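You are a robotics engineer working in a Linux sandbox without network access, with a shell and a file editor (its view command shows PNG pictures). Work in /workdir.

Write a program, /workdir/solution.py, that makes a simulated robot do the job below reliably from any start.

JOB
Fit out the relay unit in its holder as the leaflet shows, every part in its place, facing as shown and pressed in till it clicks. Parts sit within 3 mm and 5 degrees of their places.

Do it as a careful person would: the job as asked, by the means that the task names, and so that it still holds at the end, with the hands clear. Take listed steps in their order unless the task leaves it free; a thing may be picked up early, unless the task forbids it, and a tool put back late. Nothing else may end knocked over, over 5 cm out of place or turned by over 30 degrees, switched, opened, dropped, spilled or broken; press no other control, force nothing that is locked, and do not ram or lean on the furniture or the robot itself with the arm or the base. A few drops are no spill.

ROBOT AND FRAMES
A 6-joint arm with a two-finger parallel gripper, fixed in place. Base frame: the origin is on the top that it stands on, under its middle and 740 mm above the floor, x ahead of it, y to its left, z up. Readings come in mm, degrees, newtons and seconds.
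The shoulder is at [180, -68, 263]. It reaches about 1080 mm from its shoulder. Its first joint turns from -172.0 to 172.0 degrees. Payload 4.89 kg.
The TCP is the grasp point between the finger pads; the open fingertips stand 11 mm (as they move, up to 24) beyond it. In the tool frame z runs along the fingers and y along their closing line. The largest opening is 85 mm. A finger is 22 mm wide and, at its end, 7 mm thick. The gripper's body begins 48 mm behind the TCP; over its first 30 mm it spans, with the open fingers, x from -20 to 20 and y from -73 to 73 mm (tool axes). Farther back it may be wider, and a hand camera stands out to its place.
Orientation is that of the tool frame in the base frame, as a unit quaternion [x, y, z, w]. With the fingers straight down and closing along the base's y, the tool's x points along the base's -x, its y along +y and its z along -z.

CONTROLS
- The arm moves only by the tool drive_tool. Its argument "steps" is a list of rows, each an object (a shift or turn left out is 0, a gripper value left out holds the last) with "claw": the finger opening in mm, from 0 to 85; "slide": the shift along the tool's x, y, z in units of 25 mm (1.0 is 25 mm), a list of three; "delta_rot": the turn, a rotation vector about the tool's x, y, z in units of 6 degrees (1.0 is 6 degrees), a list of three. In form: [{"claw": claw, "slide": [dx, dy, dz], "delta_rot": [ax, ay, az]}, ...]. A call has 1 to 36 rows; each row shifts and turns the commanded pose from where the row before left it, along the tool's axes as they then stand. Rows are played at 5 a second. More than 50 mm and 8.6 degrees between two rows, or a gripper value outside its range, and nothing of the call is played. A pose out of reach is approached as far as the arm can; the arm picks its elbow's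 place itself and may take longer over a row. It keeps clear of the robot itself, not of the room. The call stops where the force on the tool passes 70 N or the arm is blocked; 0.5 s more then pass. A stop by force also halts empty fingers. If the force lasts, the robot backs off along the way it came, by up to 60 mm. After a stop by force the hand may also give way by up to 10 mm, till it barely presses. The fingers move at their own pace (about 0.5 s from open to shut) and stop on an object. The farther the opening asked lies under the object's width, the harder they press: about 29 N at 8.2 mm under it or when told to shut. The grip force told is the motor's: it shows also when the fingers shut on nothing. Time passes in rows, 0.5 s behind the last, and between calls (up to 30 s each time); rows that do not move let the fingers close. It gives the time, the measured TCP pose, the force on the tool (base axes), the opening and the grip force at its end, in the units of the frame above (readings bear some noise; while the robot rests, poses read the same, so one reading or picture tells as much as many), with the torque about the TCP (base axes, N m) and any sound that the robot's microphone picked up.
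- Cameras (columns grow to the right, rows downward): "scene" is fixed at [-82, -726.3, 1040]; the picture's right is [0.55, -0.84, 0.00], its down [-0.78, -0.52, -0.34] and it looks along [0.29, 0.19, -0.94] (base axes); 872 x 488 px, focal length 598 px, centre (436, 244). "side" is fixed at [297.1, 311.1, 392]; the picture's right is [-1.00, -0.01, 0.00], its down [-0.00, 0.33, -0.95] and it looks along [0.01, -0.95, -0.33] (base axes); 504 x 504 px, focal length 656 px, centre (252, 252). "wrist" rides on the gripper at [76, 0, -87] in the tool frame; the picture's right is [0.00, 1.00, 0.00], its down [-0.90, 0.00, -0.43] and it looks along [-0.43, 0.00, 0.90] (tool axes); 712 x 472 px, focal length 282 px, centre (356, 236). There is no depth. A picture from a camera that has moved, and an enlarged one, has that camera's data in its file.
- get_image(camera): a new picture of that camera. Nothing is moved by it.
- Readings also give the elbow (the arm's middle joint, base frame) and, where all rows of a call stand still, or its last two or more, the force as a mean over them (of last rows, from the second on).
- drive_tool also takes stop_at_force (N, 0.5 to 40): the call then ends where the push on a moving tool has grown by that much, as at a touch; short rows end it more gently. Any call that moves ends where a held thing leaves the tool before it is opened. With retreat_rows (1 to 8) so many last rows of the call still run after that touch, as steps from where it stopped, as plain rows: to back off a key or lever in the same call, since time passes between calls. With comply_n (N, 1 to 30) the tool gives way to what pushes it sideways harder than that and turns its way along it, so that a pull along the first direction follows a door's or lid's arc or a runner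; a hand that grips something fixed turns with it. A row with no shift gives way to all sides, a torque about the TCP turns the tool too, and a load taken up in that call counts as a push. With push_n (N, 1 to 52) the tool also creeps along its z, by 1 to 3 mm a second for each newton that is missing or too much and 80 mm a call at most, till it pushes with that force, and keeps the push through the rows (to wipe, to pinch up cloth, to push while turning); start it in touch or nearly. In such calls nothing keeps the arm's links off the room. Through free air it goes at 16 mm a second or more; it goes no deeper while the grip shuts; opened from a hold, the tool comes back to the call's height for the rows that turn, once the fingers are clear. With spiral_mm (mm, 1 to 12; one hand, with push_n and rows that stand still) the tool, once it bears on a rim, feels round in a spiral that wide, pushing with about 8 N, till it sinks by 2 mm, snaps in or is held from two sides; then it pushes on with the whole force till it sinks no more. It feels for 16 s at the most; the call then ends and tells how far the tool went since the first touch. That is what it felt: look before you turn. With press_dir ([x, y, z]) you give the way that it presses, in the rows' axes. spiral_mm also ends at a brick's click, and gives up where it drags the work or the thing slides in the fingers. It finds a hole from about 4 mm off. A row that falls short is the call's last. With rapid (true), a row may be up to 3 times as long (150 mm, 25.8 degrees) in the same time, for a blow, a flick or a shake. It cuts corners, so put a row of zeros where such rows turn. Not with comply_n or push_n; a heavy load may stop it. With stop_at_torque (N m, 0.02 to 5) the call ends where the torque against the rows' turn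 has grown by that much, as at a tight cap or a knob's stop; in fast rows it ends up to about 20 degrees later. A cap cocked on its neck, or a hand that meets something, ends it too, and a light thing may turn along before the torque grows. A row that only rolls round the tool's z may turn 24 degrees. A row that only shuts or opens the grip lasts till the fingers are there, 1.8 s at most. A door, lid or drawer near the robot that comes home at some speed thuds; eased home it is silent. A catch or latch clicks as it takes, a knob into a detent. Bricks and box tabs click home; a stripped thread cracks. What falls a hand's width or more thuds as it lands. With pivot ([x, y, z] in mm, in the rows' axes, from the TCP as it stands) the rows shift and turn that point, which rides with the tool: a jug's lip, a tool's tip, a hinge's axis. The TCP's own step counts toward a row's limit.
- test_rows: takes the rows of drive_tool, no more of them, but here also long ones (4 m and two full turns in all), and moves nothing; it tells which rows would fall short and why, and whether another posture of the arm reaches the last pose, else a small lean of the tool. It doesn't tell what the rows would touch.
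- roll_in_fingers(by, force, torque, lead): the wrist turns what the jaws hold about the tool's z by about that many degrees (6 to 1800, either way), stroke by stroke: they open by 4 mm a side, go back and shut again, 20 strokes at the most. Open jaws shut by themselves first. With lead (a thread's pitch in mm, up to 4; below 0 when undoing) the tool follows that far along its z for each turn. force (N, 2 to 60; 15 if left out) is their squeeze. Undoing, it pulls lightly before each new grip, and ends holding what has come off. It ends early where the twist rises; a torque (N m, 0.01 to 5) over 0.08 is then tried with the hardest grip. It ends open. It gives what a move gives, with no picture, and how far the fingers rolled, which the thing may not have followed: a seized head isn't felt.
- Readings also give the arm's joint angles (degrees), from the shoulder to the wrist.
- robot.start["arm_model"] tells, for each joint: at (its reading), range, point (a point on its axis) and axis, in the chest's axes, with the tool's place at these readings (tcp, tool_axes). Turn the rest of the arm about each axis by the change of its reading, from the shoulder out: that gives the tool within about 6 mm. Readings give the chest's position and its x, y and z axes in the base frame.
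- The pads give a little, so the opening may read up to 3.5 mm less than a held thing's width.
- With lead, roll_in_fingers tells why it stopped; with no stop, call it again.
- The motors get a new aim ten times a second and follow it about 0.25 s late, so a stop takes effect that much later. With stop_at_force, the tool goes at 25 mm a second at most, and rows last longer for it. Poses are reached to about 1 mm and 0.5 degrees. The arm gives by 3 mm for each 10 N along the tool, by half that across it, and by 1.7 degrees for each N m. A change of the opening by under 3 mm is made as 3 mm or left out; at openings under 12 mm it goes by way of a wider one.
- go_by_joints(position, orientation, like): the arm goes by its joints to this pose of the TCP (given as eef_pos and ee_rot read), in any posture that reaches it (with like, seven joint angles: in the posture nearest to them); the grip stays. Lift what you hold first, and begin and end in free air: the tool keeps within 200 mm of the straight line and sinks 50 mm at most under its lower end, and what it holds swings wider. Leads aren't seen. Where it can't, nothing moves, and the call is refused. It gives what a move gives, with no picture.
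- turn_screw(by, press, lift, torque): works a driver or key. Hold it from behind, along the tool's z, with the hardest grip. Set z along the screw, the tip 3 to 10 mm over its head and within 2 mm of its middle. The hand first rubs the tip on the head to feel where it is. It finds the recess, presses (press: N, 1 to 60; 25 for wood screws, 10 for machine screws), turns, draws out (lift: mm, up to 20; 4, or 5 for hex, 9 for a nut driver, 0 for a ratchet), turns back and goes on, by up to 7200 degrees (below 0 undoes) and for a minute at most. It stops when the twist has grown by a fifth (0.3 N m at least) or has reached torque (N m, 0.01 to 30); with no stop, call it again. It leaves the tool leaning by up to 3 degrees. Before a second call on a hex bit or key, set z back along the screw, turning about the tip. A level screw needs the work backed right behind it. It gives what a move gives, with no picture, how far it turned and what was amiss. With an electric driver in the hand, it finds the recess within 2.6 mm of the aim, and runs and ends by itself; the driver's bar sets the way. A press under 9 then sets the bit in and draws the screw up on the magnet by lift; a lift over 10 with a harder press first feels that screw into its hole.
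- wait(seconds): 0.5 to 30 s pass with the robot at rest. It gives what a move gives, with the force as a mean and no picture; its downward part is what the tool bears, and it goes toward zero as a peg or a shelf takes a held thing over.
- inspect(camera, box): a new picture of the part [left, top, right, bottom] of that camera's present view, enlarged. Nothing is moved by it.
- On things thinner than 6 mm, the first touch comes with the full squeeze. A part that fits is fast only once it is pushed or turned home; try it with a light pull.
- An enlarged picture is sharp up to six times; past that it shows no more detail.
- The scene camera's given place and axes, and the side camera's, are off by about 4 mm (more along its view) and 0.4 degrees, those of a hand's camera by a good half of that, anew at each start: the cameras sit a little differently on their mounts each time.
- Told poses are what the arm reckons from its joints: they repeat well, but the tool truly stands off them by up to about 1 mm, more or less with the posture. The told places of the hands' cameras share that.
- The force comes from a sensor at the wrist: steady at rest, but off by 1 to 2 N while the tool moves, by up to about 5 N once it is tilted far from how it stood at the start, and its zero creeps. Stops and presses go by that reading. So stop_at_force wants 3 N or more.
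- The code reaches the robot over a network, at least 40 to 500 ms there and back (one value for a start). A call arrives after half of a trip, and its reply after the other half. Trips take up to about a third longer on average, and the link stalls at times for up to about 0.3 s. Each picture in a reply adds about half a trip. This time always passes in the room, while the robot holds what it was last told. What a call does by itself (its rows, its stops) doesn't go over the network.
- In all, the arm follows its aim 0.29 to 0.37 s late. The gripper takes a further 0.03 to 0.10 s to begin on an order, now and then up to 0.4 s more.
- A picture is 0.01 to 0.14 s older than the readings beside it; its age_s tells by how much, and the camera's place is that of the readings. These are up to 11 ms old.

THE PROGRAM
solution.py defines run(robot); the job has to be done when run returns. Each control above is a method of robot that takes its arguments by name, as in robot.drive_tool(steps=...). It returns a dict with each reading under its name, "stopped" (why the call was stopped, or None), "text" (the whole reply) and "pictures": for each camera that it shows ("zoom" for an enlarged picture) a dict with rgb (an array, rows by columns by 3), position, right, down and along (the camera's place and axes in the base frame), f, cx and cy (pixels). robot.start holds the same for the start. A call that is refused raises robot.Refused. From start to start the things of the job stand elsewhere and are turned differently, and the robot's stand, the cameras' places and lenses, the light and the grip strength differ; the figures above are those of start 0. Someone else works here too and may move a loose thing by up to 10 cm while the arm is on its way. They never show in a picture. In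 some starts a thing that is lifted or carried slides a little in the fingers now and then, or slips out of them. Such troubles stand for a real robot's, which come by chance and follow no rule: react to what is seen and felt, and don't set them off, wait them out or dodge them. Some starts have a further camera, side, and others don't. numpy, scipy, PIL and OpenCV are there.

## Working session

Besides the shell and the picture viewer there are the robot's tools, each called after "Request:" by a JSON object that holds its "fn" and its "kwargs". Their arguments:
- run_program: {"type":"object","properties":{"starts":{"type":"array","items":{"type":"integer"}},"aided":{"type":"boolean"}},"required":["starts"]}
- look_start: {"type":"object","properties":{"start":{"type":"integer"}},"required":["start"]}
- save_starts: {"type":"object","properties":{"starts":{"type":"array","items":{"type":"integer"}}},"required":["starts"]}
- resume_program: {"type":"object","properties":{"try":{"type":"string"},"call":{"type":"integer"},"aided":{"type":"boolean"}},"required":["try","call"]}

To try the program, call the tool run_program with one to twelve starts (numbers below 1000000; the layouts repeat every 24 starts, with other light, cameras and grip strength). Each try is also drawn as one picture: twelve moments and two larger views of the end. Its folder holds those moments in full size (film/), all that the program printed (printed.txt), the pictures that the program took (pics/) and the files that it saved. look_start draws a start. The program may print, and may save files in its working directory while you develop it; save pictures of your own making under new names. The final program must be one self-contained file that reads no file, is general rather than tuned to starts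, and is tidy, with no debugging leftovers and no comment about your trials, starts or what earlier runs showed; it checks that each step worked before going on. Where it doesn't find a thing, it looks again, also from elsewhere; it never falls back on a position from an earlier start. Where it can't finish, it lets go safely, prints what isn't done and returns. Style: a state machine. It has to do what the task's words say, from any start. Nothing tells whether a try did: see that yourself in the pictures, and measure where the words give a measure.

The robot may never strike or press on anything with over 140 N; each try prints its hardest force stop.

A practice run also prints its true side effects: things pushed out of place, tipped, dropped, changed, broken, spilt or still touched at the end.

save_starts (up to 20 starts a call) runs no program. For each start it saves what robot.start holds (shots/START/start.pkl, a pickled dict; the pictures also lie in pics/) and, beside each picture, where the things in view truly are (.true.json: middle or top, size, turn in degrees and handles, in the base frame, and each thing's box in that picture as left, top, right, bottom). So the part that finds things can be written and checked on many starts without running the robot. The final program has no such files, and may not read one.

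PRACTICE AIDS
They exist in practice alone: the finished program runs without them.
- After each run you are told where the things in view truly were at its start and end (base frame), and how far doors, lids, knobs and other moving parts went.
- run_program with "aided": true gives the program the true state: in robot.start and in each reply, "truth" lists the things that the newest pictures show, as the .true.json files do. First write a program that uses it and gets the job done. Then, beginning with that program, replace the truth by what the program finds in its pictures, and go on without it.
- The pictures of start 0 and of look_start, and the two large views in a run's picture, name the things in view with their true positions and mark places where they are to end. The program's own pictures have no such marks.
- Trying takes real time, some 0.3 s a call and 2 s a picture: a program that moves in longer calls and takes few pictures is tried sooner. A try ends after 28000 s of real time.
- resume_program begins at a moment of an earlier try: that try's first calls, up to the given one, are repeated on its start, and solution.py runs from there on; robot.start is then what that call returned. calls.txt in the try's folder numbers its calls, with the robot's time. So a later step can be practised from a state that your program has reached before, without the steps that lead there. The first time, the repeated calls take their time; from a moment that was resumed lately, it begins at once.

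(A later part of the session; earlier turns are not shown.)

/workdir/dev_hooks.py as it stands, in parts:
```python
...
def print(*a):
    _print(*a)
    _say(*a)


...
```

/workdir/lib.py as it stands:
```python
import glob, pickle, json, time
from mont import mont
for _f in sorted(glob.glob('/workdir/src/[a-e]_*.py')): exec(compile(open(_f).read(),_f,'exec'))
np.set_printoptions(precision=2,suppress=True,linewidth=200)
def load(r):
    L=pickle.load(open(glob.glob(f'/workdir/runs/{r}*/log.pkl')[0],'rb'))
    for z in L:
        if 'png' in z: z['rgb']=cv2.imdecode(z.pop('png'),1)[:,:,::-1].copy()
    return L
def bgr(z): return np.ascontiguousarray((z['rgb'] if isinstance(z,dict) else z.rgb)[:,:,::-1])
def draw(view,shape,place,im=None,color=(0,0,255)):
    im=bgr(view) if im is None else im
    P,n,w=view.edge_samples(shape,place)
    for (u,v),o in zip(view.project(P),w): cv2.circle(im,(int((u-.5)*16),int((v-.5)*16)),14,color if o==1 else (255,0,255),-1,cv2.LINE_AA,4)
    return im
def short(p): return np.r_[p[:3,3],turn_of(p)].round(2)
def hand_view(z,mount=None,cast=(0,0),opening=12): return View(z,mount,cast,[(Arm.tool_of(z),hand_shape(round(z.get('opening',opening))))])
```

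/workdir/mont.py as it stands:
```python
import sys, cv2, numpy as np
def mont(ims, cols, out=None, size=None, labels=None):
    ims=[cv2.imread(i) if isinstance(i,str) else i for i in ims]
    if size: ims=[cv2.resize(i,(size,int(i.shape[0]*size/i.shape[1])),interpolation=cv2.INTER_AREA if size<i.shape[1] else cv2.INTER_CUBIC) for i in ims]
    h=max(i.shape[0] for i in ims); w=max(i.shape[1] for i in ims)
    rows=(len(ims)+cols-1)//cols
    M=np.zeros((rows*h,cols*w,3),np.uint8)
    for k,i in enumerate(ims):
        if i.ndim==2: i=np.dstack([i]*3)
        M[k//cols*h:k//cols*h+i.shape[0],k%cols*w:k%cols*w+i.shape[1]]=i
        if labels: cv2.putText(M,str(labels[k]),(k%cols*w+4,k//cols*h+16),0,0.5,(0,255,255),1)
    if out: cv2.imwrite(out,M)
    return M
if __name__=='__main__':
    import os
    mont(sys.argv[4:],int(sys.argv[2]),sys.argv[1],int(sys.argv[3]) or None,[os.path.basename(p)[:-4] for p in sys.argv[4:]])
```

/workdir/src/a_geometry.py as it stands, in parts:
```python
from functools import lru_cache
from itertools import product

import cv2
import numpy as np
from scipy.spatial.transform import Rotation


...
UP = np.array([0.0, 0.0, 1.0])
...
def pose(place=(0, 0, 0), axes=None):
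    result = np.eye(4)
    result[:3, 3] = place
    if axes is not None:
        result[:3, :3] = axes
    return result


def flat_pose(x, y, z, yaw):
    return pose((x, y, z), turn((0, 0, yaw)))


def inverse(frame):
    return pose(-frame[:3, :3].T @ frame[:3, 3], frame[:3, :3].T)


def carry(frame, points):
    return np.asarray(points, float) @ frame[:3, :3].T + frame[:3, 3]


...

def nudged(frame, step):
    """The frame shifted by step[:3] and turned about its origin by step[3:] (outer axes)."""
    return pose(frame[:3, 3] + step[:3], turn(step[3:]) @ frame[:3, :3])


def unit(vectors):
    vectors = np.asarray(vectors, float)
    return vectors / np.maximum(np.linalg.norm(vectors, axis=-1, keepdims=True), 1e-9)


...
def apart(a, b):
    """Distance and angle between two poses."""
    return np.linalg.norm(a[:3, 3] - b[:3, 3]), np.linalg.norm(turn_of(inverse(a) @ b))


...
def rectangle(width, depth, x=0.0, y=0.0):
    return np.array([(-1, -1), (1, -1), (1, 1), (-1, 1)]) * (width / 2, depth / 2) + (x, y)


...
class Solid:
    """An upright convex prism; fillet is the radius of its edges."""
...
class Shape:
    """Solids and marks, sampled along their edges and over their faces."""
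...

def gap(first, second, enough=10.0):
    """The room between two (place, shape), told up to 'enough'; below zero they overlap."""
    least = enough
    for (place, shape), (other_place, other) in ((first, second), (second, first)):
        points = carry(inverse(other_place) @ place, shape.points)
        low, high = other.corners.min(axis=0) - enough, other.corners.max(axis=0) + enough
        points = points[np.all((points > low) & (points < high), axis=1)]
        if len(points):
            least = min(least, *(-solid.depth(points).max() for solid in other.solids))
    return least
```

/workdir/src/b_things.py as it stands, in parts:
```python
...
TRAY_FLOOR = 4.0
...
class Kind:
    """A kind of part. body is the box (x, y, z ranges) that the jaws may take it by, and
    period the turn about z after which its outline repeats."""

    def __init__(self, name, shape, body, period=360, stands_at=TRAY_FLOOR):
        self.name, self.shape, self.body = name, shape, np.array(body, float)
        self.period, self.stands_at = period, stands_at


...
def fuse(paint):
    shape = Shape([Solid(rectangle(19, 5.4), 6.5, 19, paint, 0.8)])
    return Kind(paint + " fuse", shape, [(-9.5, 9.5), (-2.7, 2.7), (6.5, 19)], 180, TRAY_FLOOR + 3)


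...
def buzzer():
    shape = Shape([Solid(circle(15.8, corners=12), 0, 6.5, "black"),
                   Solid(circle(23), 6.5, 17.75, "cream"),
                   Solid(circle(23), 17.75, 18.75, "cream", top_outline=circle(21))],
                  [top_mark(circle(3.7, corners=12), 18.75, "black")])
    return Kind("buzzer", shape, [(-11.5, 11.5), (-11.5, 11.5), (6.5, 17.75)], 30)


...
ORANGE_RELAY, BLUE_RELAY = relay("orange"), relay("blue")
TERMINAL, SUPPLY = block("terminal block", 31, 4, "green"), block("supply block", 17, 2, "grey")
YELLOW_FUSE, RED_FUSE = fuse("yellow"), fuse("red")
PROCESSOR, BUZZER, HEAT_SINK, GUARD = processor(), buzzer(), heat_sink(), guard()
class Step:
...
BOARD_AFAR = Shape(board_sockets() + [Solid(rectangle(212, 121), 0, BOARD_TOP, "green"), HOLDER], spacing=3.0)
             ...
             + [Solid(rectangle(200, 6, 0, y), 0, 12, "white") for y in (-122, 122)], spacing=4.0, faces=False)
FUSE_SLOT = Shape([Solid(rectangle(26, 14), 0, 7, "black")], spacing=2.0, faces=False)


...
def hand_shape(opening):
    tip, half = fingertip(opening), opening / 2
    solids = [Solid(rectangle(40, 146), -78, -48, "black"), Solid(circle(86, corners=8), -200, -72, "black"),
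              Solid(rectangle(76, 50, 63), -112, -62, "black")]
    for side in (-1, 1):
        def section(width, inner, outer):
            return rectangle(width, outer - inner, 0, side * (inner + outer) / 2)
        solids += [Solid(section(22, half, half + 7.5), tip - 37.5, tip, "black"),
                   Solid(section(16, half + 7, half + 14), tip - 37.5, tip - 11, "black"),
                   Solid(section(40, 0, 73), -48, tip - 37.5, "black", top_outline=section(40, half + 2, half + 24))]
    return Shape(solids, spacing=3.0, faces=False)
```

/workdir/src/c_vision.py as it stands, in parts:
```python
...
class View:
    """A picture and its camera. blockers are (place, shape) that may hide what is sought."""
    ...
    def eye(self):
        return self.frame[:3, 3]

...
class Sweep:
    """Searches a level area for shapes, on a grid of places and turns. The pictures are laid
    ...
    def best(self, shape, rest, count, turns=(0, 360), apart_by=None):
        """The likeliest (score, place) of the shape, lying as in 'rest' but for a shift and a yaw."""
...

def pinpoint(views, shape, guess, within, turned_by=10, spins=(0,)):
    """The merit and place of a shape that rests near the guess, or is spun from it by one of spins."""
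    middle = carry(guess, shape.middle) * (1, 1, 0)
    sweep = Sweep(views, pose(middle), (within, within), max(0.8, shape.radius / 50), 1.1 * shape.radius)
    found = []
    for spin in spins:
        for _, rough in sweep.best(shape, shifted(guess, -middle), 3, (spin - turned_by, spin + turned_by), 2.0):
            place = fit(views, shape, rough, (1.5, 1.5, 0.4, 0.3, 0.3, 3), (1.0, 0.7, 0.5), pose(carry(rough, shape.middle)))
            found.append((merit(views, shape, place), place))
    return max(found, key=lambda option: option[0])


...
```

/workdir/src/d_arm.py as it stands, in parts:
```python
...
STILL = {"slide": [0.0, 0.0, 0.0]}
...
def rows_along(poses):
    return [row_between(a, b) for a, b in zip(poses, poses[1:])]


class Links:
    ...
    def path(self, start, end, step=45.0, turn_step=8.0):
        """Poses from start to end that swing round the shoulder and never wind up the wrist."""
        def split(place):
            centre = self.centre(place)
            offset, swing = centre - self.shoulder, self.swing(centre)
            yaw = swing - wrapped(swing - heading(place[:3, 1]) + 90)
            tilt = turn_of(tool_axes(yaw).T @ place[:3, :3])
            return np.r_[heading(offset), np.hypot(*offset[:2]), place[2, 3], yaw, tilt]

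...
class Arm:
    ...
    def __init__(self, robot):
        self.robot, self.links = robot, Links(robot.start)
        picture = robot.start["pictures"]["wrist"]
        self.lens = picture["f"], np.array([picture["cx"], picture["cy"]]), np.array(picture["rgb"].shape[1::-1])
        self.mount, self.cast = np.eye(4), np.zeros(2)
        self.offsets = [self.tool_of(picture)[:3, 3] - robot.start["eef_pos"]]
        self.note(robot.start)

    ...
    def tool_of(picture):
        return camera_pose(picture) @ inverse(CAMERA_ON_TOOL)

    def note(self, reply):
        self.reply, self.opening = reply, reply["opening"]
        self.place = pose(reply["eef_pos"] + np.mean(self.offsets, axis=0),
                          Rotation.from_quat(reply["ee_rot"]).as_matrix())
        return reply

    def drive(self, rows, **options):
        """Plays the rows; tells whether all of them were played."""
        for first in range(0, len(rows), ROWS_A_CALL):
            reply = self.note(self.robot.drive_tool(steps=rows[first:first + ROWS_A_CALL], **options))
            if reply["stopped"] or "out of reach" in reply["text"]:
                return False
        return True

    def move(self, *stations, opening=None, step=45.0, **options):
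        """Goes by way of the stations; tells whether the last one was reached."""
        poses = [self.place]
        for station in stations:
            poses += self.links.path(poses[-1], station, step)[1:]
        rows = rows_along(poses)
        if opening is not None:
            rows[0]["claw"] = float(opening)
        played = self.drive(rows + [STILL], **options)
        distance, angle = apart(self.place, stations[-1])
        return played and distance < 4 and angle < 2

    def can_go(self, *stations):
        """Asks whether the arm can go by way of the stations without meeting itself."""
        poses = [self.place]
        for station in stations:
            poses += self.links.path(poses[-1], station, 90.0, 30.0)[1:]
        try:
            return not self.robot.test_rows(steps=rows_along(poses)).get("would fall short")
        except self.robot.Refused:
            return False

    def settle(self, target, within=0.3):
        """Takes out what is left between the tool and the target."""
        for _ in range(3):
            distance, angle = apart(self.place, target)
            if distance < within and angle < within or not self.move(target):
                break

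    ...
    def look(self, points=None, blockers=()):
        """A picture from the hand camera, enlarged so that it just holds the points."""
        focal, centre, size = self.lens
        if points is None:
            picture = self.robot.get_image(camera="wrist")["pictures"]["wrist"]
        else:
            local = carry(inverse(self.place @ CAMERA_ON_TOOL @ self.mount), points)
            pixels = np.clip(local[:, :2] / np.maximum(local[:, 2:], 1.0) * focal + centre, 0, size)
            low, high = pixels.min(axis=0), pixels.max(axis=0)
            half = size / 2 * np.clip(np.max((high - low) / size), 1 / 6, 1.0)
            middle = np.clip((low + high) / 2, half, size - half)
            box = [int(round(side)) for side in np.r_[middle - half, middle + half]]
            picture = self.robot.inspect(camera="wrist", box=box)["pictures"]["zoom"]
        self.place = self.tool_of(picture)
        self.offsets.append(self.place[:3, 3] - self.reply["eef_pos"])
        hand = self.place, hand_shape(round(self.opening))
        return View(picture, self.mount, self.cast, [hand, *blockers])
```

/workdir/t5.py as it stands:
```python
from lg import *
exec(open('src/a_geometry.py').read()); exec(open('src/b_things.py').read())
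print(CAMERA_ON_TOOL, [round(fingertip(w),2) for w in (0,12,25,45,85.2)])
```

View /workdir/v/a.png

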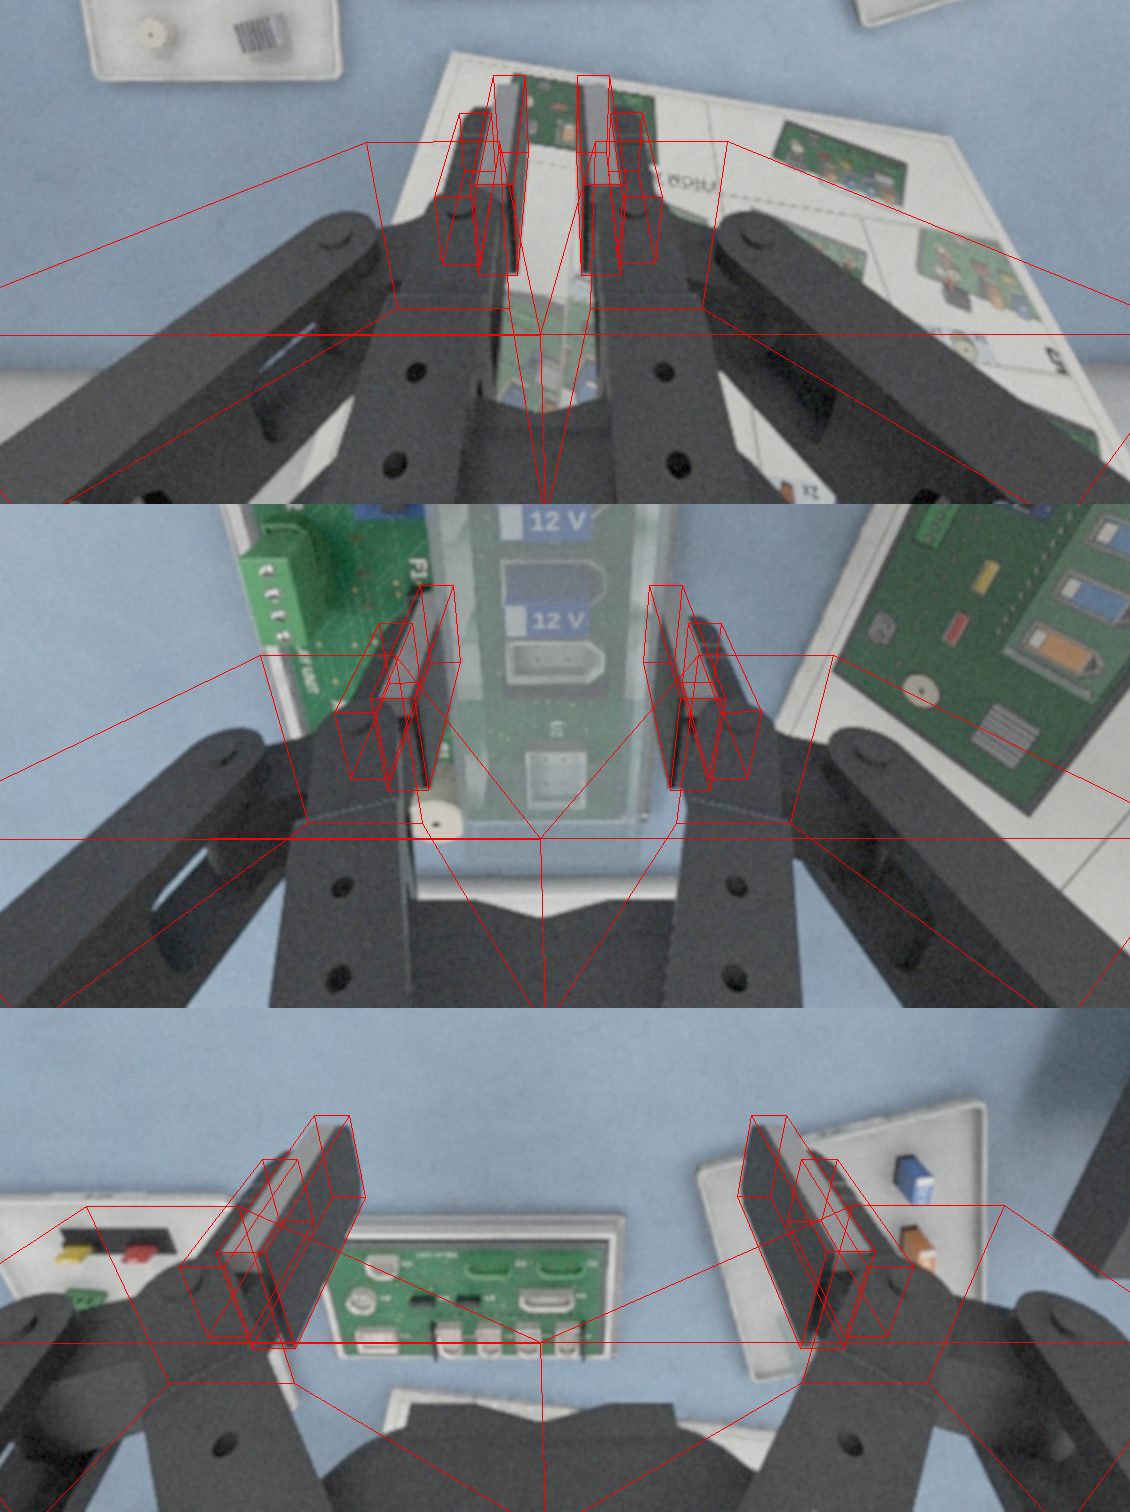

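```bash
cd /workdir; python3 - <<'E'
import json,glob
for s in range(24):
    d=json.load(open(glob.glob(f'shots/{s}/pics/*scene*.true.json')[0]))
    d=d if isinstance(d,list) else d['things']
    g=lambda n:[t['yaw'] for t in d if t['name']==n]
    if s%2==0: print(s,'unit',g('relay unit'),'buzz',g('buzzer'),'fuse',g('blade fuse'),'sink',g('heat sink'),[ (t['name'],t['yaw']) for t in d if 'tray' in t['name']], sorted({t['name'] for t in d}) if s==0 else '')
E
cat > t14.py <<'E'
from lib import *
import os
ims=[]
for r in ('007','008','009','005','004'):
    try: L=load(r)
    except Exception as e: print(r,e); continue
    print(r,len(L),[ (i,z.get('tag')) for i,z in enumerate(L)][:60])
E
python3 t14.py | cut -c1-600; ls runs
```

```text
0 unit [] buzz [-78.0] fuse [-78.0, -78.0] sink [-66.0] [] ['blade fuse', 'buzzer', 'heat sink', 'power relay', 'processor module', 'relay guard', 'supply block', 'terminal block']
2 unit [-90.0] buzz [-85.0] fuse [-85.0, -85.0] sink [-73.0] [('relay kit tray', -105.0)] 
4 unit [-90.0] buzz [-74.0] fuse [-74.0, -74.0] sink [-62.0] [('relay kit tray', -76.0), ('small parts tray', -74.0)] 
6 unit [-90.0] buzz [-97.0] fuse [-97.0, -97.0] sink [-85.0] [('relay kit tray', -97.0)] 
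8 unit [-90.0] buzz [-90.0] fuse [-90.0, -90.0] sink [-78.0] [] 
10 unit [-90.0] buzz [-118.0] fuse [-118.0, -118.0] sink [-106.0] [] 
12 unit [0.0] buzz [12.0] fuse [12.0, 12.0] sink [24.0] [('relay kit tray', 12.0)] 
14 unit [-90.0] buzz [-100.0] fuse [-100.0, -100.0] sink [-88.0] [('relay kit tray', -67.0)] 
16 unit [-90.0] buzz [-78.0] fuse [-78.0, -78.0] sink [-66.0] [] 
18 unit [-90.0] buzz [-122.0] fuse [-122.0, -122.0] sink [-110.0] [('relay kit tray', -90.0)] 
20 unit [] buzz [-92.0] fuse [-92.0, -92.0] sink [-80.0] [] 
22 unit [-90.0] buzz [-95.0] fuse [-95.0, -95.0] sink [-83.0] [('relay kit tray', -87.0)] 
007 20 [(0, 'ped'), (1, 'ped'), (2, 'ped'), (3, 'ped'), (4, ('relayO', 177, -361, -66)), (5, ('relayB', 243, -340, -58)), (6, ('guard', 303, -274, -70)), (7, ('fuseY', 218, -895, -90)), (8, ('term', 276, -825, -82)), (9, ('supply', 331, -825, -98)), (10, ('proc', 331, -910, -85)), (11, ('sink', 383, -825, -78)), (12, ('sink', 383, -825, -78)), (13, ('supply', 331, -825, -98)), (14, ('term', 276, -825, -82)), (15, ('fuseY', 218, -895, -90)), (16, ('fuse', 218, -845, -90)), (17, ('guard', 303, -274, -70)), (18, ('relayB', 243, -340, -58)), (19, ('relayO', 177, -361, -66))]
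008 52 [(0, ('fuse', 194, -823, -78)), (1, ('fuseY', 204, -872, -78)), (2, ('term', 247, -791, -70)), (3, ('supply', 301, -780, -86)), (4, ('proc', 318, -863, -73)), (5, ('sink', 351, -769, -66)), (6, ('buzzer', 369, -852, -78)), (7, ('buzzer', 369, -852, -78)), (8, ('sink', 351, -769, -66)), (9, ('proc', 318, -863, -73)), (10, ('supply', 301, -780, -86)), (11, ('term', 247, -791, -70)), (12, ('fuseY', 204, -872, -78)), (13, ('fuse', 194, -823, -78)), (14, ('guard', 346, -294, -108)), (15, ('relayB', 258, -311, -96)), (16, ('fuse', 194, -823, -78)), (17, ('fuseY', 204, -872, -78)), (18, ('term
009 list index out of range
005 32 [(0, 'board'), (1, 'board'), (2, 'board'), (3, 'board'), (4, 'board'), (5, 'board'), (6, 'board'), (7, 'board'), (8, 'board'), (9, 'board'), (10, 'board'), (11, 'top'), (12, 'top'), (13, 'top'), (14, 'top'), (15, 'top'), (16, 'top'), (17, 'side'), (18, 'side'), (19, 'side'), (20, 'side'), (21, 'side'), (22, 'side'), (23, 'front'), (24, 'front'), (25, 'front'), (26, 'front'), (27, 'front'), (28, 'front'), (29, 'ped'), (30, 'ped'), (31, 'ped')]
004 list index out of range
003_start1
004_start1
005_start1
006_start1
007_start1
008_start0
009_start1
010_start0
010_start12
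010_start20
011_start0
011_start12
011_start20
011_start22
011_start7
012_start1
```

```bash
cd /workdir; cat > t14.py <<'E'
from lib import *
ims=[];lab=[]
for r in ('007','008'):
    for i,z in enumerate(load(r)):
        if isinstance(z.get('tag'),tuple) and z['tag'][0].startswith('fuse'):
            ims.append(bgr(z)); lab.append(f'{r} {i}')
print(len(ims))
mont(ims[:12],4,'v/a.png',480,lab)
E
python3 t14.py
```

```text
15
```

View /workdir/v/a.png

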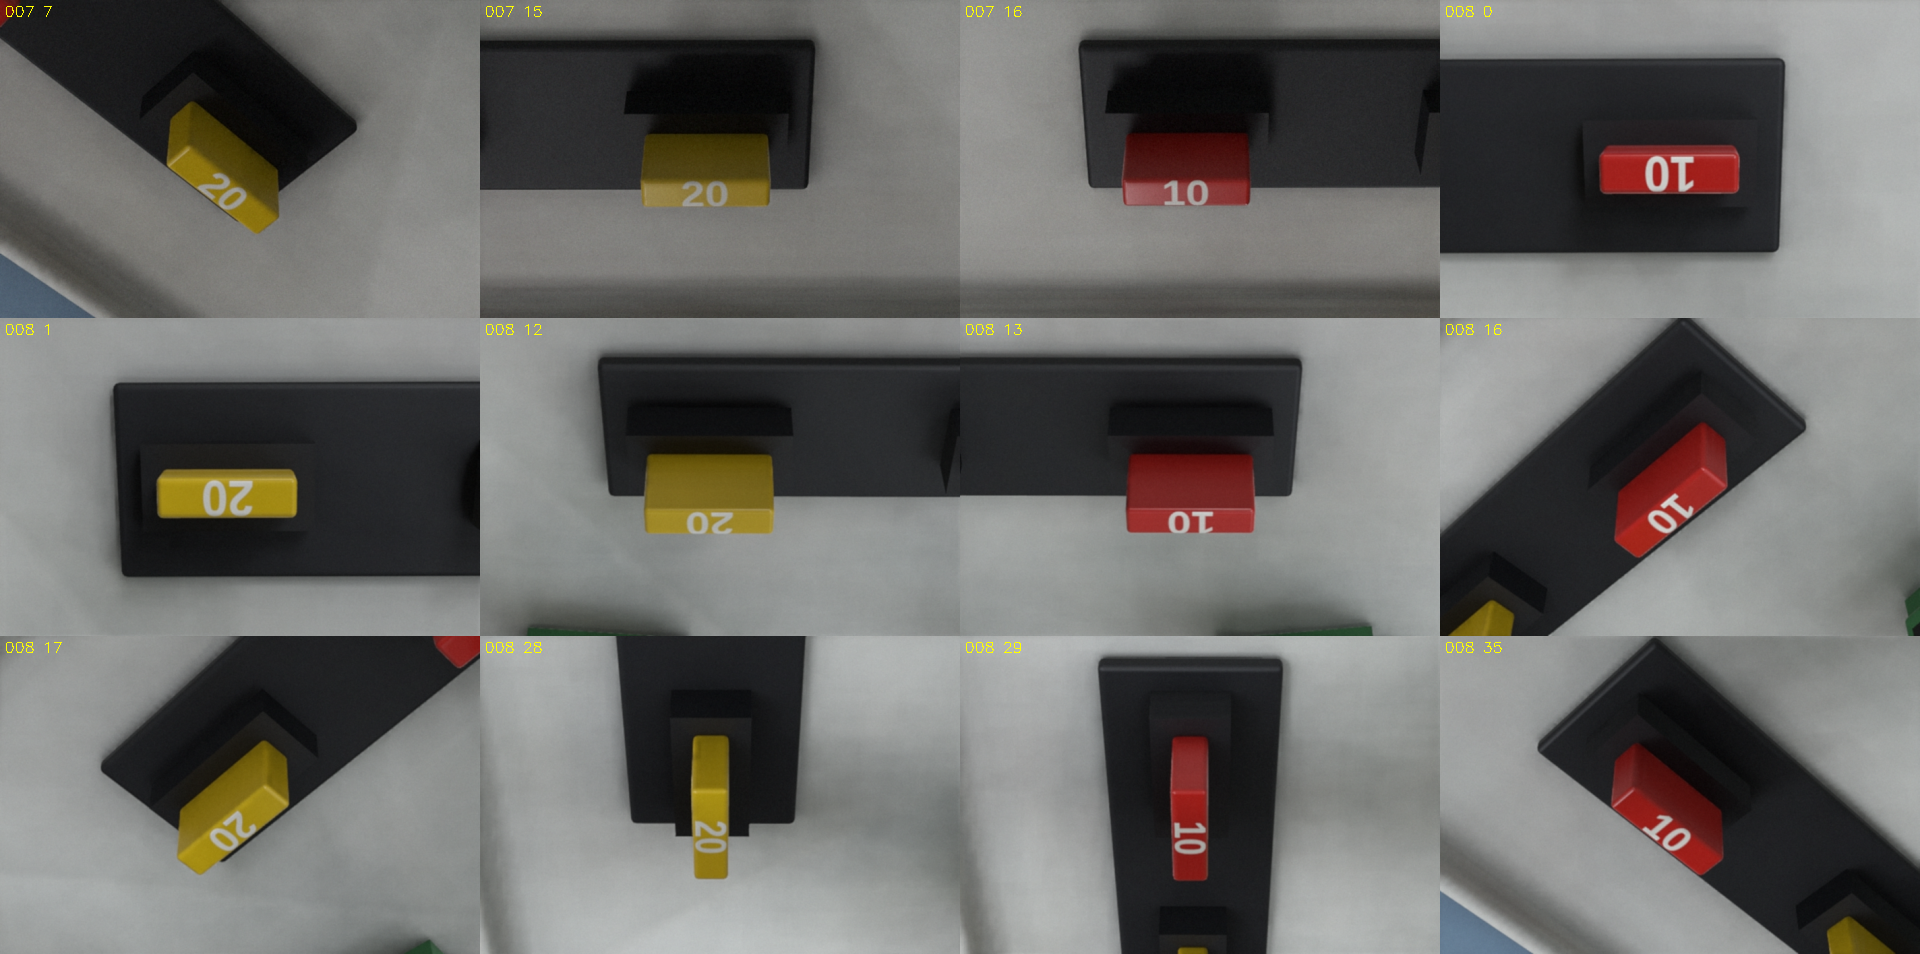

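```bash
cd /workdir; python3 - <<'E'
import json,glob,numpy as np
for s in range(24):
    T={}
    for f in glob.glob(f'shots/{s}/pics/*.true.json'):
        d=json.load(open(f)); d=d if isinstance(d,list) else d['things']
        for t in d: T[t['name']]=t
    b=T.get('relay unit'); 
    if not b: print(s,'no board', T.get('leaflet')); continue
    a=np.radians(b['yaw']); R=np.array([[np.cos(a),np.sin(a)],[-np.sin(a),np.cos(a)]])
    rel=lambda n:(R@(np.array(T[n]['centre'][:2])-b['centre'][:2])).round().astype(int).tolist()+[T[n]['yaw']-b['yaw']] if n in T else None
    print(s,b['centre'][:2],'leaf',rel('leaflet'),T.get('leaflet',{}).get('size'),T.get('leaflet',{}).get('foot_top_z'),'guard',rel('relay guard'),'sink',rel('heat sink'),'buz',rel('buzzer'))
E
```

```text
0 no board None
1 [273.0, -600.0] leaf None None None guard [-326, 30, 20.0] sink [225, 110, 12.0] buz [310, 110, 0.0]
2 [273.0, -550.0] leaf [50, 287, 3.0] [420.0, 193.0, 265.0] [0.0, 265.0] guard [-243, 68, -13.0] sink [253, 106, 17.0] buz [337, 113, 5.0]
3 [273.0, -550.0] leaf [73, 282, -4.0] [420.0, 193.0, 265.0] [0.0, 265.0] guard [-326, 76, 24.0] sink [247, 35, 25.0] buz [330, 55, 13.0]
4 [273.0, -550.0] leaf None None None guard [-290, 28, 16.0] sink [223, -3, 28.0] buz [305, 20, 16.0]
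5 [273.0, -550.0] leaf None None None guard [-300, 59, 20.0] sink [303, 91, -11.0] buz [381, 57, -23.0]
6 [273.0, -550.0] leaf None None None guard [-269, 37, -5.0] sink [262, 108, 5.0] buz [346, 99, -7.0]
7 no board {'name': 'leaflet', 'centre': [536.0, -448.0, 133.0], 'size': [420.0, 193.0, 265.0], 'yaw': -94.0, 'tilt': 0, 'foot_top_z': [0.0, 265.0], 'box': [439, 311, 735, 488]}
8 [273.0, -550.0] leaf None None None guard [-269, 43, 16.0] sink [236, 37, 12.0] buz [321, 37, 0.0]
9 [273.0, -550.0] leaf [-96, 291, 0.0] [420.0, 193.0, 265.0] [0.0, 265.0] guard [-286, 32, 12.0] sink [297, 110, -6.0] buz [378, 84, -18.0]
10 [273.0, -550.0] leaf None None None guard [-287, 56, 18.0] sink [304, 48, -16.0] buz [379, 8, -28.0]
11 [273.0, -600.0] leaf None None None guard [-241, 74, -9.0] sink [240, 118, 6.0] buz [324, 109, -6.0]
12 [550.0, 273.0] leaf [56, 271, -4.0] [420.0, 193.0, 265.0] [0.0, 265.0] guard [-304, 43, 14.0] sink [250, 40, 24.0] buz [333, 58, 12.0]
13 no board {'name': 'leaflet', 'centre': [531.0, -530.0, 133.0], 'size': [420.0, 193.0, 265.0], 'yaw': -91.0, 'tilt': 0, 'foot_top_z': [0.0, 265.0], 'box': [354, 12, 592, 205]}
14 [273.0, -600.0] leaf [74, 240, 10.0] [420.0, 193.0, 265.0] [0.0, 265.0] guard [-342, 65, 25.0] sink [281, 10, 2.0] buz [364, -5, -10.0]
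15 no board None
16 [273.0, -550.0] leaf None None None guard [-274, 40, 6.0] sink [237, 94, 24.0] buz [320, 112, 12.0]
17 no board None
18 [273.0, -550.0] leaf [-119, 280, 2.0] [420.0, 193.0, 265.0] [0.0, 265.0] guard [-266, 51, 2.0] sink [288, -11, -20.0] buz [360, -57, -32.0]
19 no board None
20 no board None
21 no board {'name': 'leaflet', 'centre': [561.0, -496.0, 133.0], 'size': [420.0, 193.0, 265.0], 'yaw': -83.0, 'tilt': 0, 'foot_top_z': [0.0, 265.0], 'box': [223, 0, 487, 153]}
22 [273.0, -550.0] leaf [-24, 302, 1.0] [420.0, 193.0, 265.0] [0.0, 265.0] guard [-264, 55, 5.0] sink [259, 113, 7.0] buz [344, 105, -5.0]
23 [273.0, -600.0] leaf [95, 257, 11.0] [420.0, 193.0, 265.0] [0.0, 265.0] guard [-302, 77, -6.0] sink [229, 6, -2.0] buz [312, -14, -14.0]
```

```bash
cd /workdir; cat > t15.py <<'E'
from lib import *
EASEL=Shape([Solid(rectangle(420,193),0,265,'white',top_outline=rectangle(420,6,0,40))],spacing=10.0)
ims=[]
for r,b in (('011_start0',None),('011_start12',(550,273,0)),('011_start20',None),('011_start22',(273,-550,-90)),('011_start7',None),('012_start1',(273,-600,-90))):
    L=load(r); z=[z for z in L if z.get('tag')=='over'][0]
    v=hand_view(z)
    s=int(r.split('start')[1]); sc=View(pickle.load(open(f'shots/{s}/start.pkl','rb'))['pictures']['scene'])
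    board=Sweep([sc],pose((180,-68,0)),(950,950),6,140).best(BOARD_AFAR,np.eye(4),1)[0][1]
    t=time.time()
    res=Sweep([v],board@pose((0,280,0)),(200,120),8,260).best(EASEL,np.eye(4),2,(-35,35))
    print(r,[(round(m,2),short(inverse(board)@p)[[0,1,5]]) for m,p in res],round(time.time()-t,1))
    ims.append(draw(v,EASEL,res[0][1]))
mont(ims,3,'v/a.png',600)
E
python3 t15.py
```

```text
011_start0 [(0.15, array([ 24.  , 272.  ,   1.13])), (0.15, array([-96.  , 160.  ,  -4.03]))] 0.1
011_start12 [(0.15, array([ 88.  , 168.  ,  -4.03])), (0.14, array([-80.  , 168.  ,  -1.45]))] 0.1
011_start20 [(0.14, array([-112.  ,  168.  ,    1.13])), (0.14, array([ 16.  , 280.  ,   1.13]))] 0.1
011_start22 [(0.17, array([-96.  , 168.  ,   1.13])), (0.15, array([ 88.  , 160.  ,   1.13]))] 0.0
011_start7 [(0.17, array([-96.  , 160.  ,   8.88])), (0.15, array([ 88.  , 168.  ,  -1.45]))] 0.1
012_start1 [(0.16, array([-96.  , 256.  ,  -9.19])), (0.15, array([136.  , 160.  ,  -4.03]))] 0.1
```

View /workdir/v/a.png

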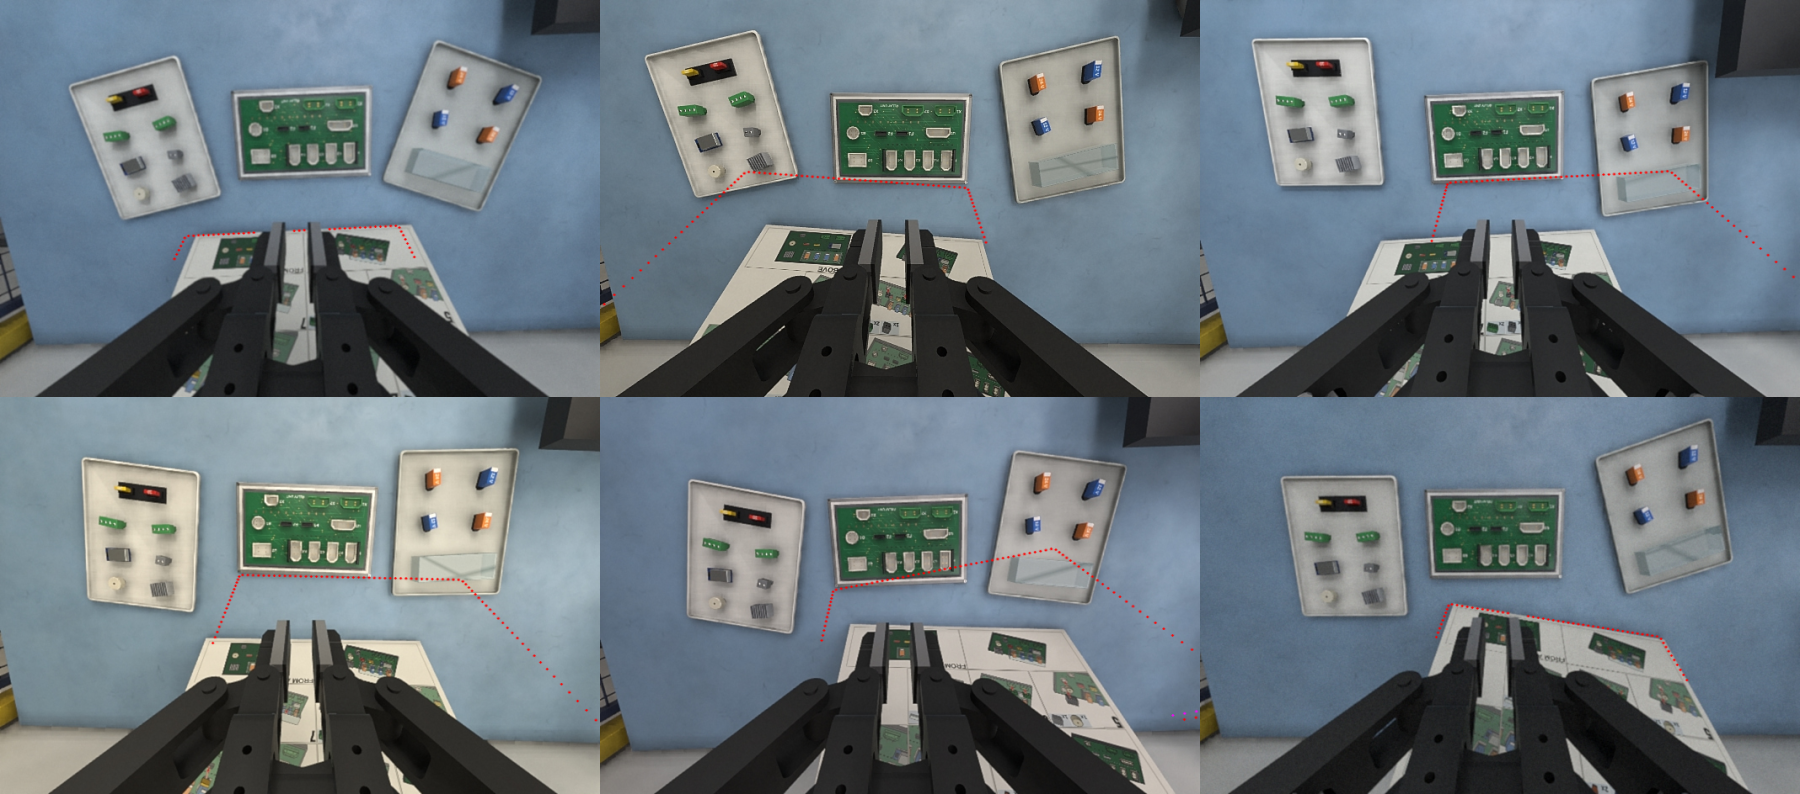

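```bash
cd /workdir; sed -i "s/^EASEL=.*/EASEL=Shape([Solid(rectangle(420,14,0,-90),0,3,'white')],spacing=2.0)/; s/(200,120),8,260/(200,90),4,240/; s/(0,280,0)/(0,290,0)/" t15.py; python3 t15.py
```

```text
011_start0 [(0.45, array([  8.  , 270.  ,   0.99])), (0.26, array([116.  , 270.  ,   0.99]))] 0.1
011_start12 [(0.44, array([ 72.  , 266.  ,  -3.91])), (0.3, array([196.  , 258.  ,  -3.91]))] 0.1
011_start20 [(0.39, array([ 28.  , 274.  ,   0.99])), (0.3, array([-200.  ,  246.  ,   10.81]))] 0.1
011_start22 [(0.27, array([-24.  , 290.  ,  -0.64])), (0.25, array([196.  , 254.  , -10.46]))] 0.1
011_start7 [(0.51, array([-104.  ,  270.  ,   -3.91])), (0.38, array([-184.  ,  198.  ,   -8.82]))] 0.1
012_start1 [(0.51, array([-100.  ,  254.  ,  -10.46])), (0.36, array([172.  , 230.  ,   0.99]))] 0.1
```

```bash
cd /workdir; python3 - <<'E'
p='src/a_geometry.py'; s=open(p).read()
s=s.replace('''from functools import lru_cache
from itertools import product
''','''from enum import Enum, auto
from functools import lru_cache
from itertools import islice, product
''').replace('''from scipy.spatial.transform import Rotation
''','''from scipy.spatial import ConvexHull
from scipy.spatial.transform import Rotation
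''')
a=s.index('def nudged'); b=s.index('def unit')
s=s[:a]+s[b:]
s=s.replace('''def gap(first''','''def resting_poses(shape):
    """The poses in which the shape rests on a level floor, its middle over the origin."""
    hull, found = ConvexHull(shape.corners), []
    for *down, offset in hull.equations:
        height = -(shape.middle @ down + offset)
        touching = shape.corners[np.abs(shape.corners @ down + offset) < 0.3]
        axes = Rotation.align_vectors([-UP], [down])[0].as_matrix()
        foot = cv2.convexHull(((touching - shape.middle) @ axes.T)[:, :2].astype(np.float32))
        if cv2.pointPolygonTest(foot, (0, 0), True) > 0.5 and all(rest[2, :3] @ down > -0.99 for rest in found):
            found.append(pose(height * UP - axes @ shape.middle, axes))
    return found


def gap(first''')
open(p,'w').write(s)

p='src/b_things.py'; s=open(p).read()
s=s.replace('''    """A kind of part. body is the box (x, y, z ranges) that the jaws may take it by, and
    period the turn about z after which its outline repeats."""

    def __init__(self, name, shape, body, period=360, stands_at=TRAY_FLOOR):
        self.name, self.shape, self.body = name, shape, np.array(body, float)
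        self.period, self.stands_at = period, stands_at
''','''    """A kind of part. body is the box (x, y, z ranges) that the jaws may take it by, period
    the turn about z after which its outline repeats, and rack the height of what it stands in."""

    def __init__(self, name, shape, body, period=360, rack=0.0):
        self.name, self.shape, self.body = name, shape, np.array(body, float)
        self.period, self.rack = period, rack
        self.spins = [flat_pose(0, 0, 0, angle) for angle in range(0, 360, period)]
        self.upright, self.fallen = pose(rack * UP), []
        for rest in resting_poses(shape):
            ups = [(other @ spin)[2, :3] for other in [self.upright, *self.fallen] for spin in self.spins]
            if np.max(np.array(ups) @ rest[2, :3]) < 0.99:
                self.fallen.append(rest)

    def turned_like(self, place, other):
        """Of the places that look the same as this one, that which is turned most like the other."""
        return max((place @ spin for spin in self.spins), key=lambda same: np.sum(same[:3, :3] * other[:3, :3]))
''')
s=s.replace('''    shape = Shape([Solid(rectangle(19, 5.4), 6.5, 19, paint, 0.8)])
    return Kind(paint + " fuse", shape, [(-9.5, 9.5), (-2.7, 2.7), (6.5, 19)], 180, TRAY_FLOOR + 3)''','''    blades = [Solid(rectangle(5.2, 0.8, x), 0, 6.5, "steel") for x in (-4.6, 4.6)]
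    shape = Shape([Solid(rectangle(19, 5.4), 6.5, 19, paint, 0.8)] + blades)
    return Kind(paint + " fuse", shape, [(-9.5, 9.5), (-2.7, 2.7), (6.5, 19)], 180, 3.0)''')
s=s.replace('(6.5, 17.75)], 30)','(6.5, 17.75)], 2)')
s=s.replace('''FUSE_SLOT = Shape([Solid(rectangle(26, 14), 0, 7, "black")], spacing=2.0, faces=False)
''','''FUSE_RACK = Shape([Solid(rectangle(25, 13), -3, 6.3, "black")], spacing=2.0, faces=False)
LEAFLET_FOOT = Shape([Solid(rectangle(420, 14, 0, 7), 0, 3, "white")], spacing=2.0)
LEAFLET = Shape([Solid(rectangle(470, 220, 0, 95), 0, 275, "white", top_outline=rectangle(470, 50, 0, 145))],
                spacing=10.0, faces=False)
''')
s=s.replace('Solid(rectangle(40, 146), -78, -48, "black")','Solid(rectangle(40, 146), -78, -54, "black")')
s=s.replace('Solid(section(40, 0, 73), -48, tip - 37.5, "black", top_outline=section(40, half + 2, half + 24))]','''Solid(section(40, min(half, 16), 73), -54, tip - 37.5, "black",
                         top_outline=section(38, half + 2, half + 24))]''')
open(p,'w').write(s)

p='src/c_vision.py'; s=open(p).read()
s=s.replace('''def pinpoint(views, shape, guess, within, turned_by=10, spins=(0,)):
    """The merit and place of a shape that rests near the guess, or is spun from it by one of spins."""
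    middle''','''def pinpoint(views, shape, guess, within, turned_by=10, spins=(0,)):
    """The merit and place of a shape that rests near the guess, or is spun from it by one of spins."""
    middle''')
open(p,'w').write(s)

p='src/d_arm.py'; s=open(p).read()
s=s.replace('''        self.mount, self.cast = np.eye(4), np.zeros(2)
''','''        self.mount, self.cast, self.clicks = np.eye(4), np.zeros(2), 0
''')
s=s.replace('''        self.reply, self.opening = reply, reply["opening"]
''','''        self.reply, self.opening = reply, reply["opening"]
        self.clicks += any(sound in str(reply.get("heard")) for sound in ("snap", "click"))
''')
a=s.index('    def move(self'); b=s.index('    def settle')
s=s[:a]+'''    def move(self, *stations, opening=None, step=45.0, **options):
        """Goes by way of the stations; tells whether the last one was reached."""
        rows = []
        for start, end in zip((self.place, *stations), stations):
            if max(apart(start, end)) > 0.01:
                rows += rows_along(self.links.path(start, end, step)) + [STILL]
        if opening is not None:
            rows[:1] = [dict(*rows[:1], claw=float(opening))]
        played = self.drive(rows, **options)
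        distance, angle = apart(self.place, stations[-1])
        return played and distance < 4 and angle < 2

    def way(self, stations):
        """A few poses along the way through the stations."""
        poses = [self.place]
        for station in stations:
            poses += self.links.path(poses[-1], station, 90.0, 30.0)[1:]
        return poses

    def can_go(self, poses):
        """Asks whether the arm can pass these poses without meeting itself."""
        try:
            return not self.robot.test_rows(steps=rows_along(poses)).get("would fall short")
        except self.robot.Refused:
            return False

'''+s[b:]
s=s.replace('''    def settle(self, target, within=0.3):
        """Takes out what is left between the tool and the target."""
        for _ in range(3):''','''    def settle(self, target, within=0.4):
        """Takes out what is left between the tool and the target."""
        for _ in range(2):''')
s=s.replace('''        self.place = self.tool_of(picture)
''','''        self.note(reply)
        self.place = self.tool_of(picture)
''').replace('''            picture = self.robot.get_image(camera="wrist")["pictures"]["wrist"]
''','''            reply = self.robot.get_image(camera="wrist")
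''').replace('''            picture = self.robot.inspect(camera="wrist", box=box)["pictures"]["zoom"]
''','''            reply = self.robot.inspect(camera="wrist", box=box)
        picture = reply["pictures"]["wrist" if points is None else "zoom"]
''')
open(p,'w').write(s)
E
grep -n "inspect\|get_image" runs/012_start1/calls.txt | head -2; python3 - <<'E'
from lib import *
for k in (ORANGE_RELAY,TERMINAL,SUPPLY,RED_FUSE,PROCESSOR,BUZZER,HEAT_SINK,GUARD):
    print(k.name,[(r[2,:3].round(2).tolist(),round(carry(r,k.shape.middle)[2],1)) for r in k.fallen])
E
grep -h "pic " runs/007*/printed.txt | head -2; cat base_explore.py | head -40
```

```text
3:3 5.0 s get_image
5:5 7.8 s inspect
orange relay [([1.0, 0.0, 0.0], np.float64(6.4)), ([0.0, 1.0, 0.0], np.float64(14.5)), ([-1.0, 0.0, 0.0], np.float64(6.4)), ([-0.0, -0.03, -1.0], np.float64(13.3)), ([-0.0, -0.98, -0.19], np.float64(12.8))]
terminal block [([-0.0, -1.0, 0.0], np.float64(7.4)), ([-0.0, 0.0, -1.0], np.float64(11.8)), ([-1.0, -0.02, -0.0], np.float64(15.5)), ([0.0, 1.0, 0.0], np.float64(7.4)), ([1.0, 0.0, -0.01], np.float64(15.5))]
supply block [([-1.0, 0.0, 0.0], np.float64(8.5)), ([0.0, 1.0, 0.0], np.float64(7.4)), ([-0.0, -1.0, 0.0], np.float64(7.4)), ([-0.0, 0.0, -1.0], np.float64(11.8)), ([1.0, 0.0, -0.01], np.float64(8.5))]
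red fuse [([0.0, 1.0, 0.0], np.float64(2.7)), ([-1.0, 0.0, 0.0], np.float64(9.5)), ([-0.0, 0.0, -1.0], np.float64(9.5))]
processor module [([0.0, 0.7, 0.71], np.float64(9.6)), ([0.0, 0.99, -0.16], np.float64(11.8)), ([-0.0, 0.0, -1.0], np.float64(8.6)), ([0.97, 0.0, -0.23], np.float64(21.3)), ([-0.0, -0.99, -0.16], np.float64(11.8)), ([-0.0, -0.7, 0.71], np.float64(9.6))]
buzzer [([-0.83, 0.22, 0.51], np.float64(11.4)), ([-0.13, 0.99, 0.0], np.float64(11.4)), ([-0.0, 0.0, -1.0], np.float64(9.4))]
heat sink [([-1.0, 0.0, 0.0], np.float64(15.0)), ([-0.0, 0.0, -1.0], np.float64(13.1)), ([0.0, 1.0, 0.0], np.float64(12.0))]
relay guard [([0.0, 1.0, 0.0], np.float64(22.4)), ([1.0, 0.0, 0.0], np.float64(66.2)), ([-0.0, 0.0, -1.0], np.float64(16.3))]
import numpy as np, pickle, time
from scipy.spatial.transform import Rotation as R
np.set_printoptions(precision=2,suppress=True,linewidth=200)
def Rz(d): return R.from_euler('z',d,degrees=True).as_matrix()
DOWN=np.diag([-1.,1,-1])
def tool(yaw,pitch=0): return Rz(yaw)@DOWN@R.from_euler('y',pitch,degrees=True).as_matrix()
class Arm:
    def __init__(s,robot):
        s.r=robot; s.take(robot.start); s.cp=s.p.copy(); s.cR=s.R.copy(); s.log=[]
    def take(s,o):
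        s.o=o
        if 'eef_pos' in o:
            s.p=np.array(o['eef_pos'],float); s.R=R.from_quat(o['ee_rot']).as_matrix()
        return o
    def rows(s,p,Rm,step=45,claw=None):
        p0=s.cp; R0=s.cR
        def split(M):
            y=np.degrees(np.arctan2(-M[0,1],M[1,1])); y=(y+265)%360-265
            return y,R.from_matrix(tool(y).T@M).as_rotvec(degrees=True)
        y0,t0=split(R0); y1,t1=split(Rm); d=np.array(p)-p0
        n=int(max(1,np.ceil(np.linalg.norm(d)/step),np.ceil((abs(y1-y0)+np.linalg.norm(t1-t0))/8)))
        Rs=[tool(y0+(y1-y0)*i/n)@R.from_rotvec(t0+(t1-t0)*i/n,degrees=True).as_matrix() for i in range(n+1)]
        out=[]
        for i in range(n):
            row={'slide':(Rs[i].T@d/n/25).tolist(),'delta_rot':(R.from_matrix(Rs[i].T@Rs[i+1]).as_rotvec(degrees=True)/6).tolist()}
            if claw is not None: row['claw']=float(claw)
            out.append(row)
        s.cp=np.array(p,float); s.cR=Rm.copy()
        return out
    def go(s,p,Rm,claw=None,step=45,still=2,**kw):
        rows=s.rows(p,Rm,step,claw)+[{'slide':[0,0,0]}]*still
        t=time.time()
        while rows:
            o=s.take(s.r.drive_tool(steps=rows[:36],**kw)); rows=rows[36:]
        e=R.from_matrix(s.R@Rm.T).as_rotvec(degrees=True)
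        print('go',np.round(p,1),'err',(s.p-p).round(2),e.round(2),'F',o['force'],'op',o['opening'],o['gripper_force'],o['stopped'],'t',o['t'],'real %.1f'%(time.time()-t))
        if o['stopped'] or np.linalg.norm(s.p-p)>3.5 or np.linalg.norm(e)>2: print(o['text']); s.cp=s.p.copy(); s.cR=s.R.copy(); o['short']=True
        return o
    def cam(s):
        a=np.radians(25.5); N=np.array([[0,1,0],[-np.cos(a),0,-np.sin(a)],[-np.sin(a),0,np.cos(a)]]).T
```

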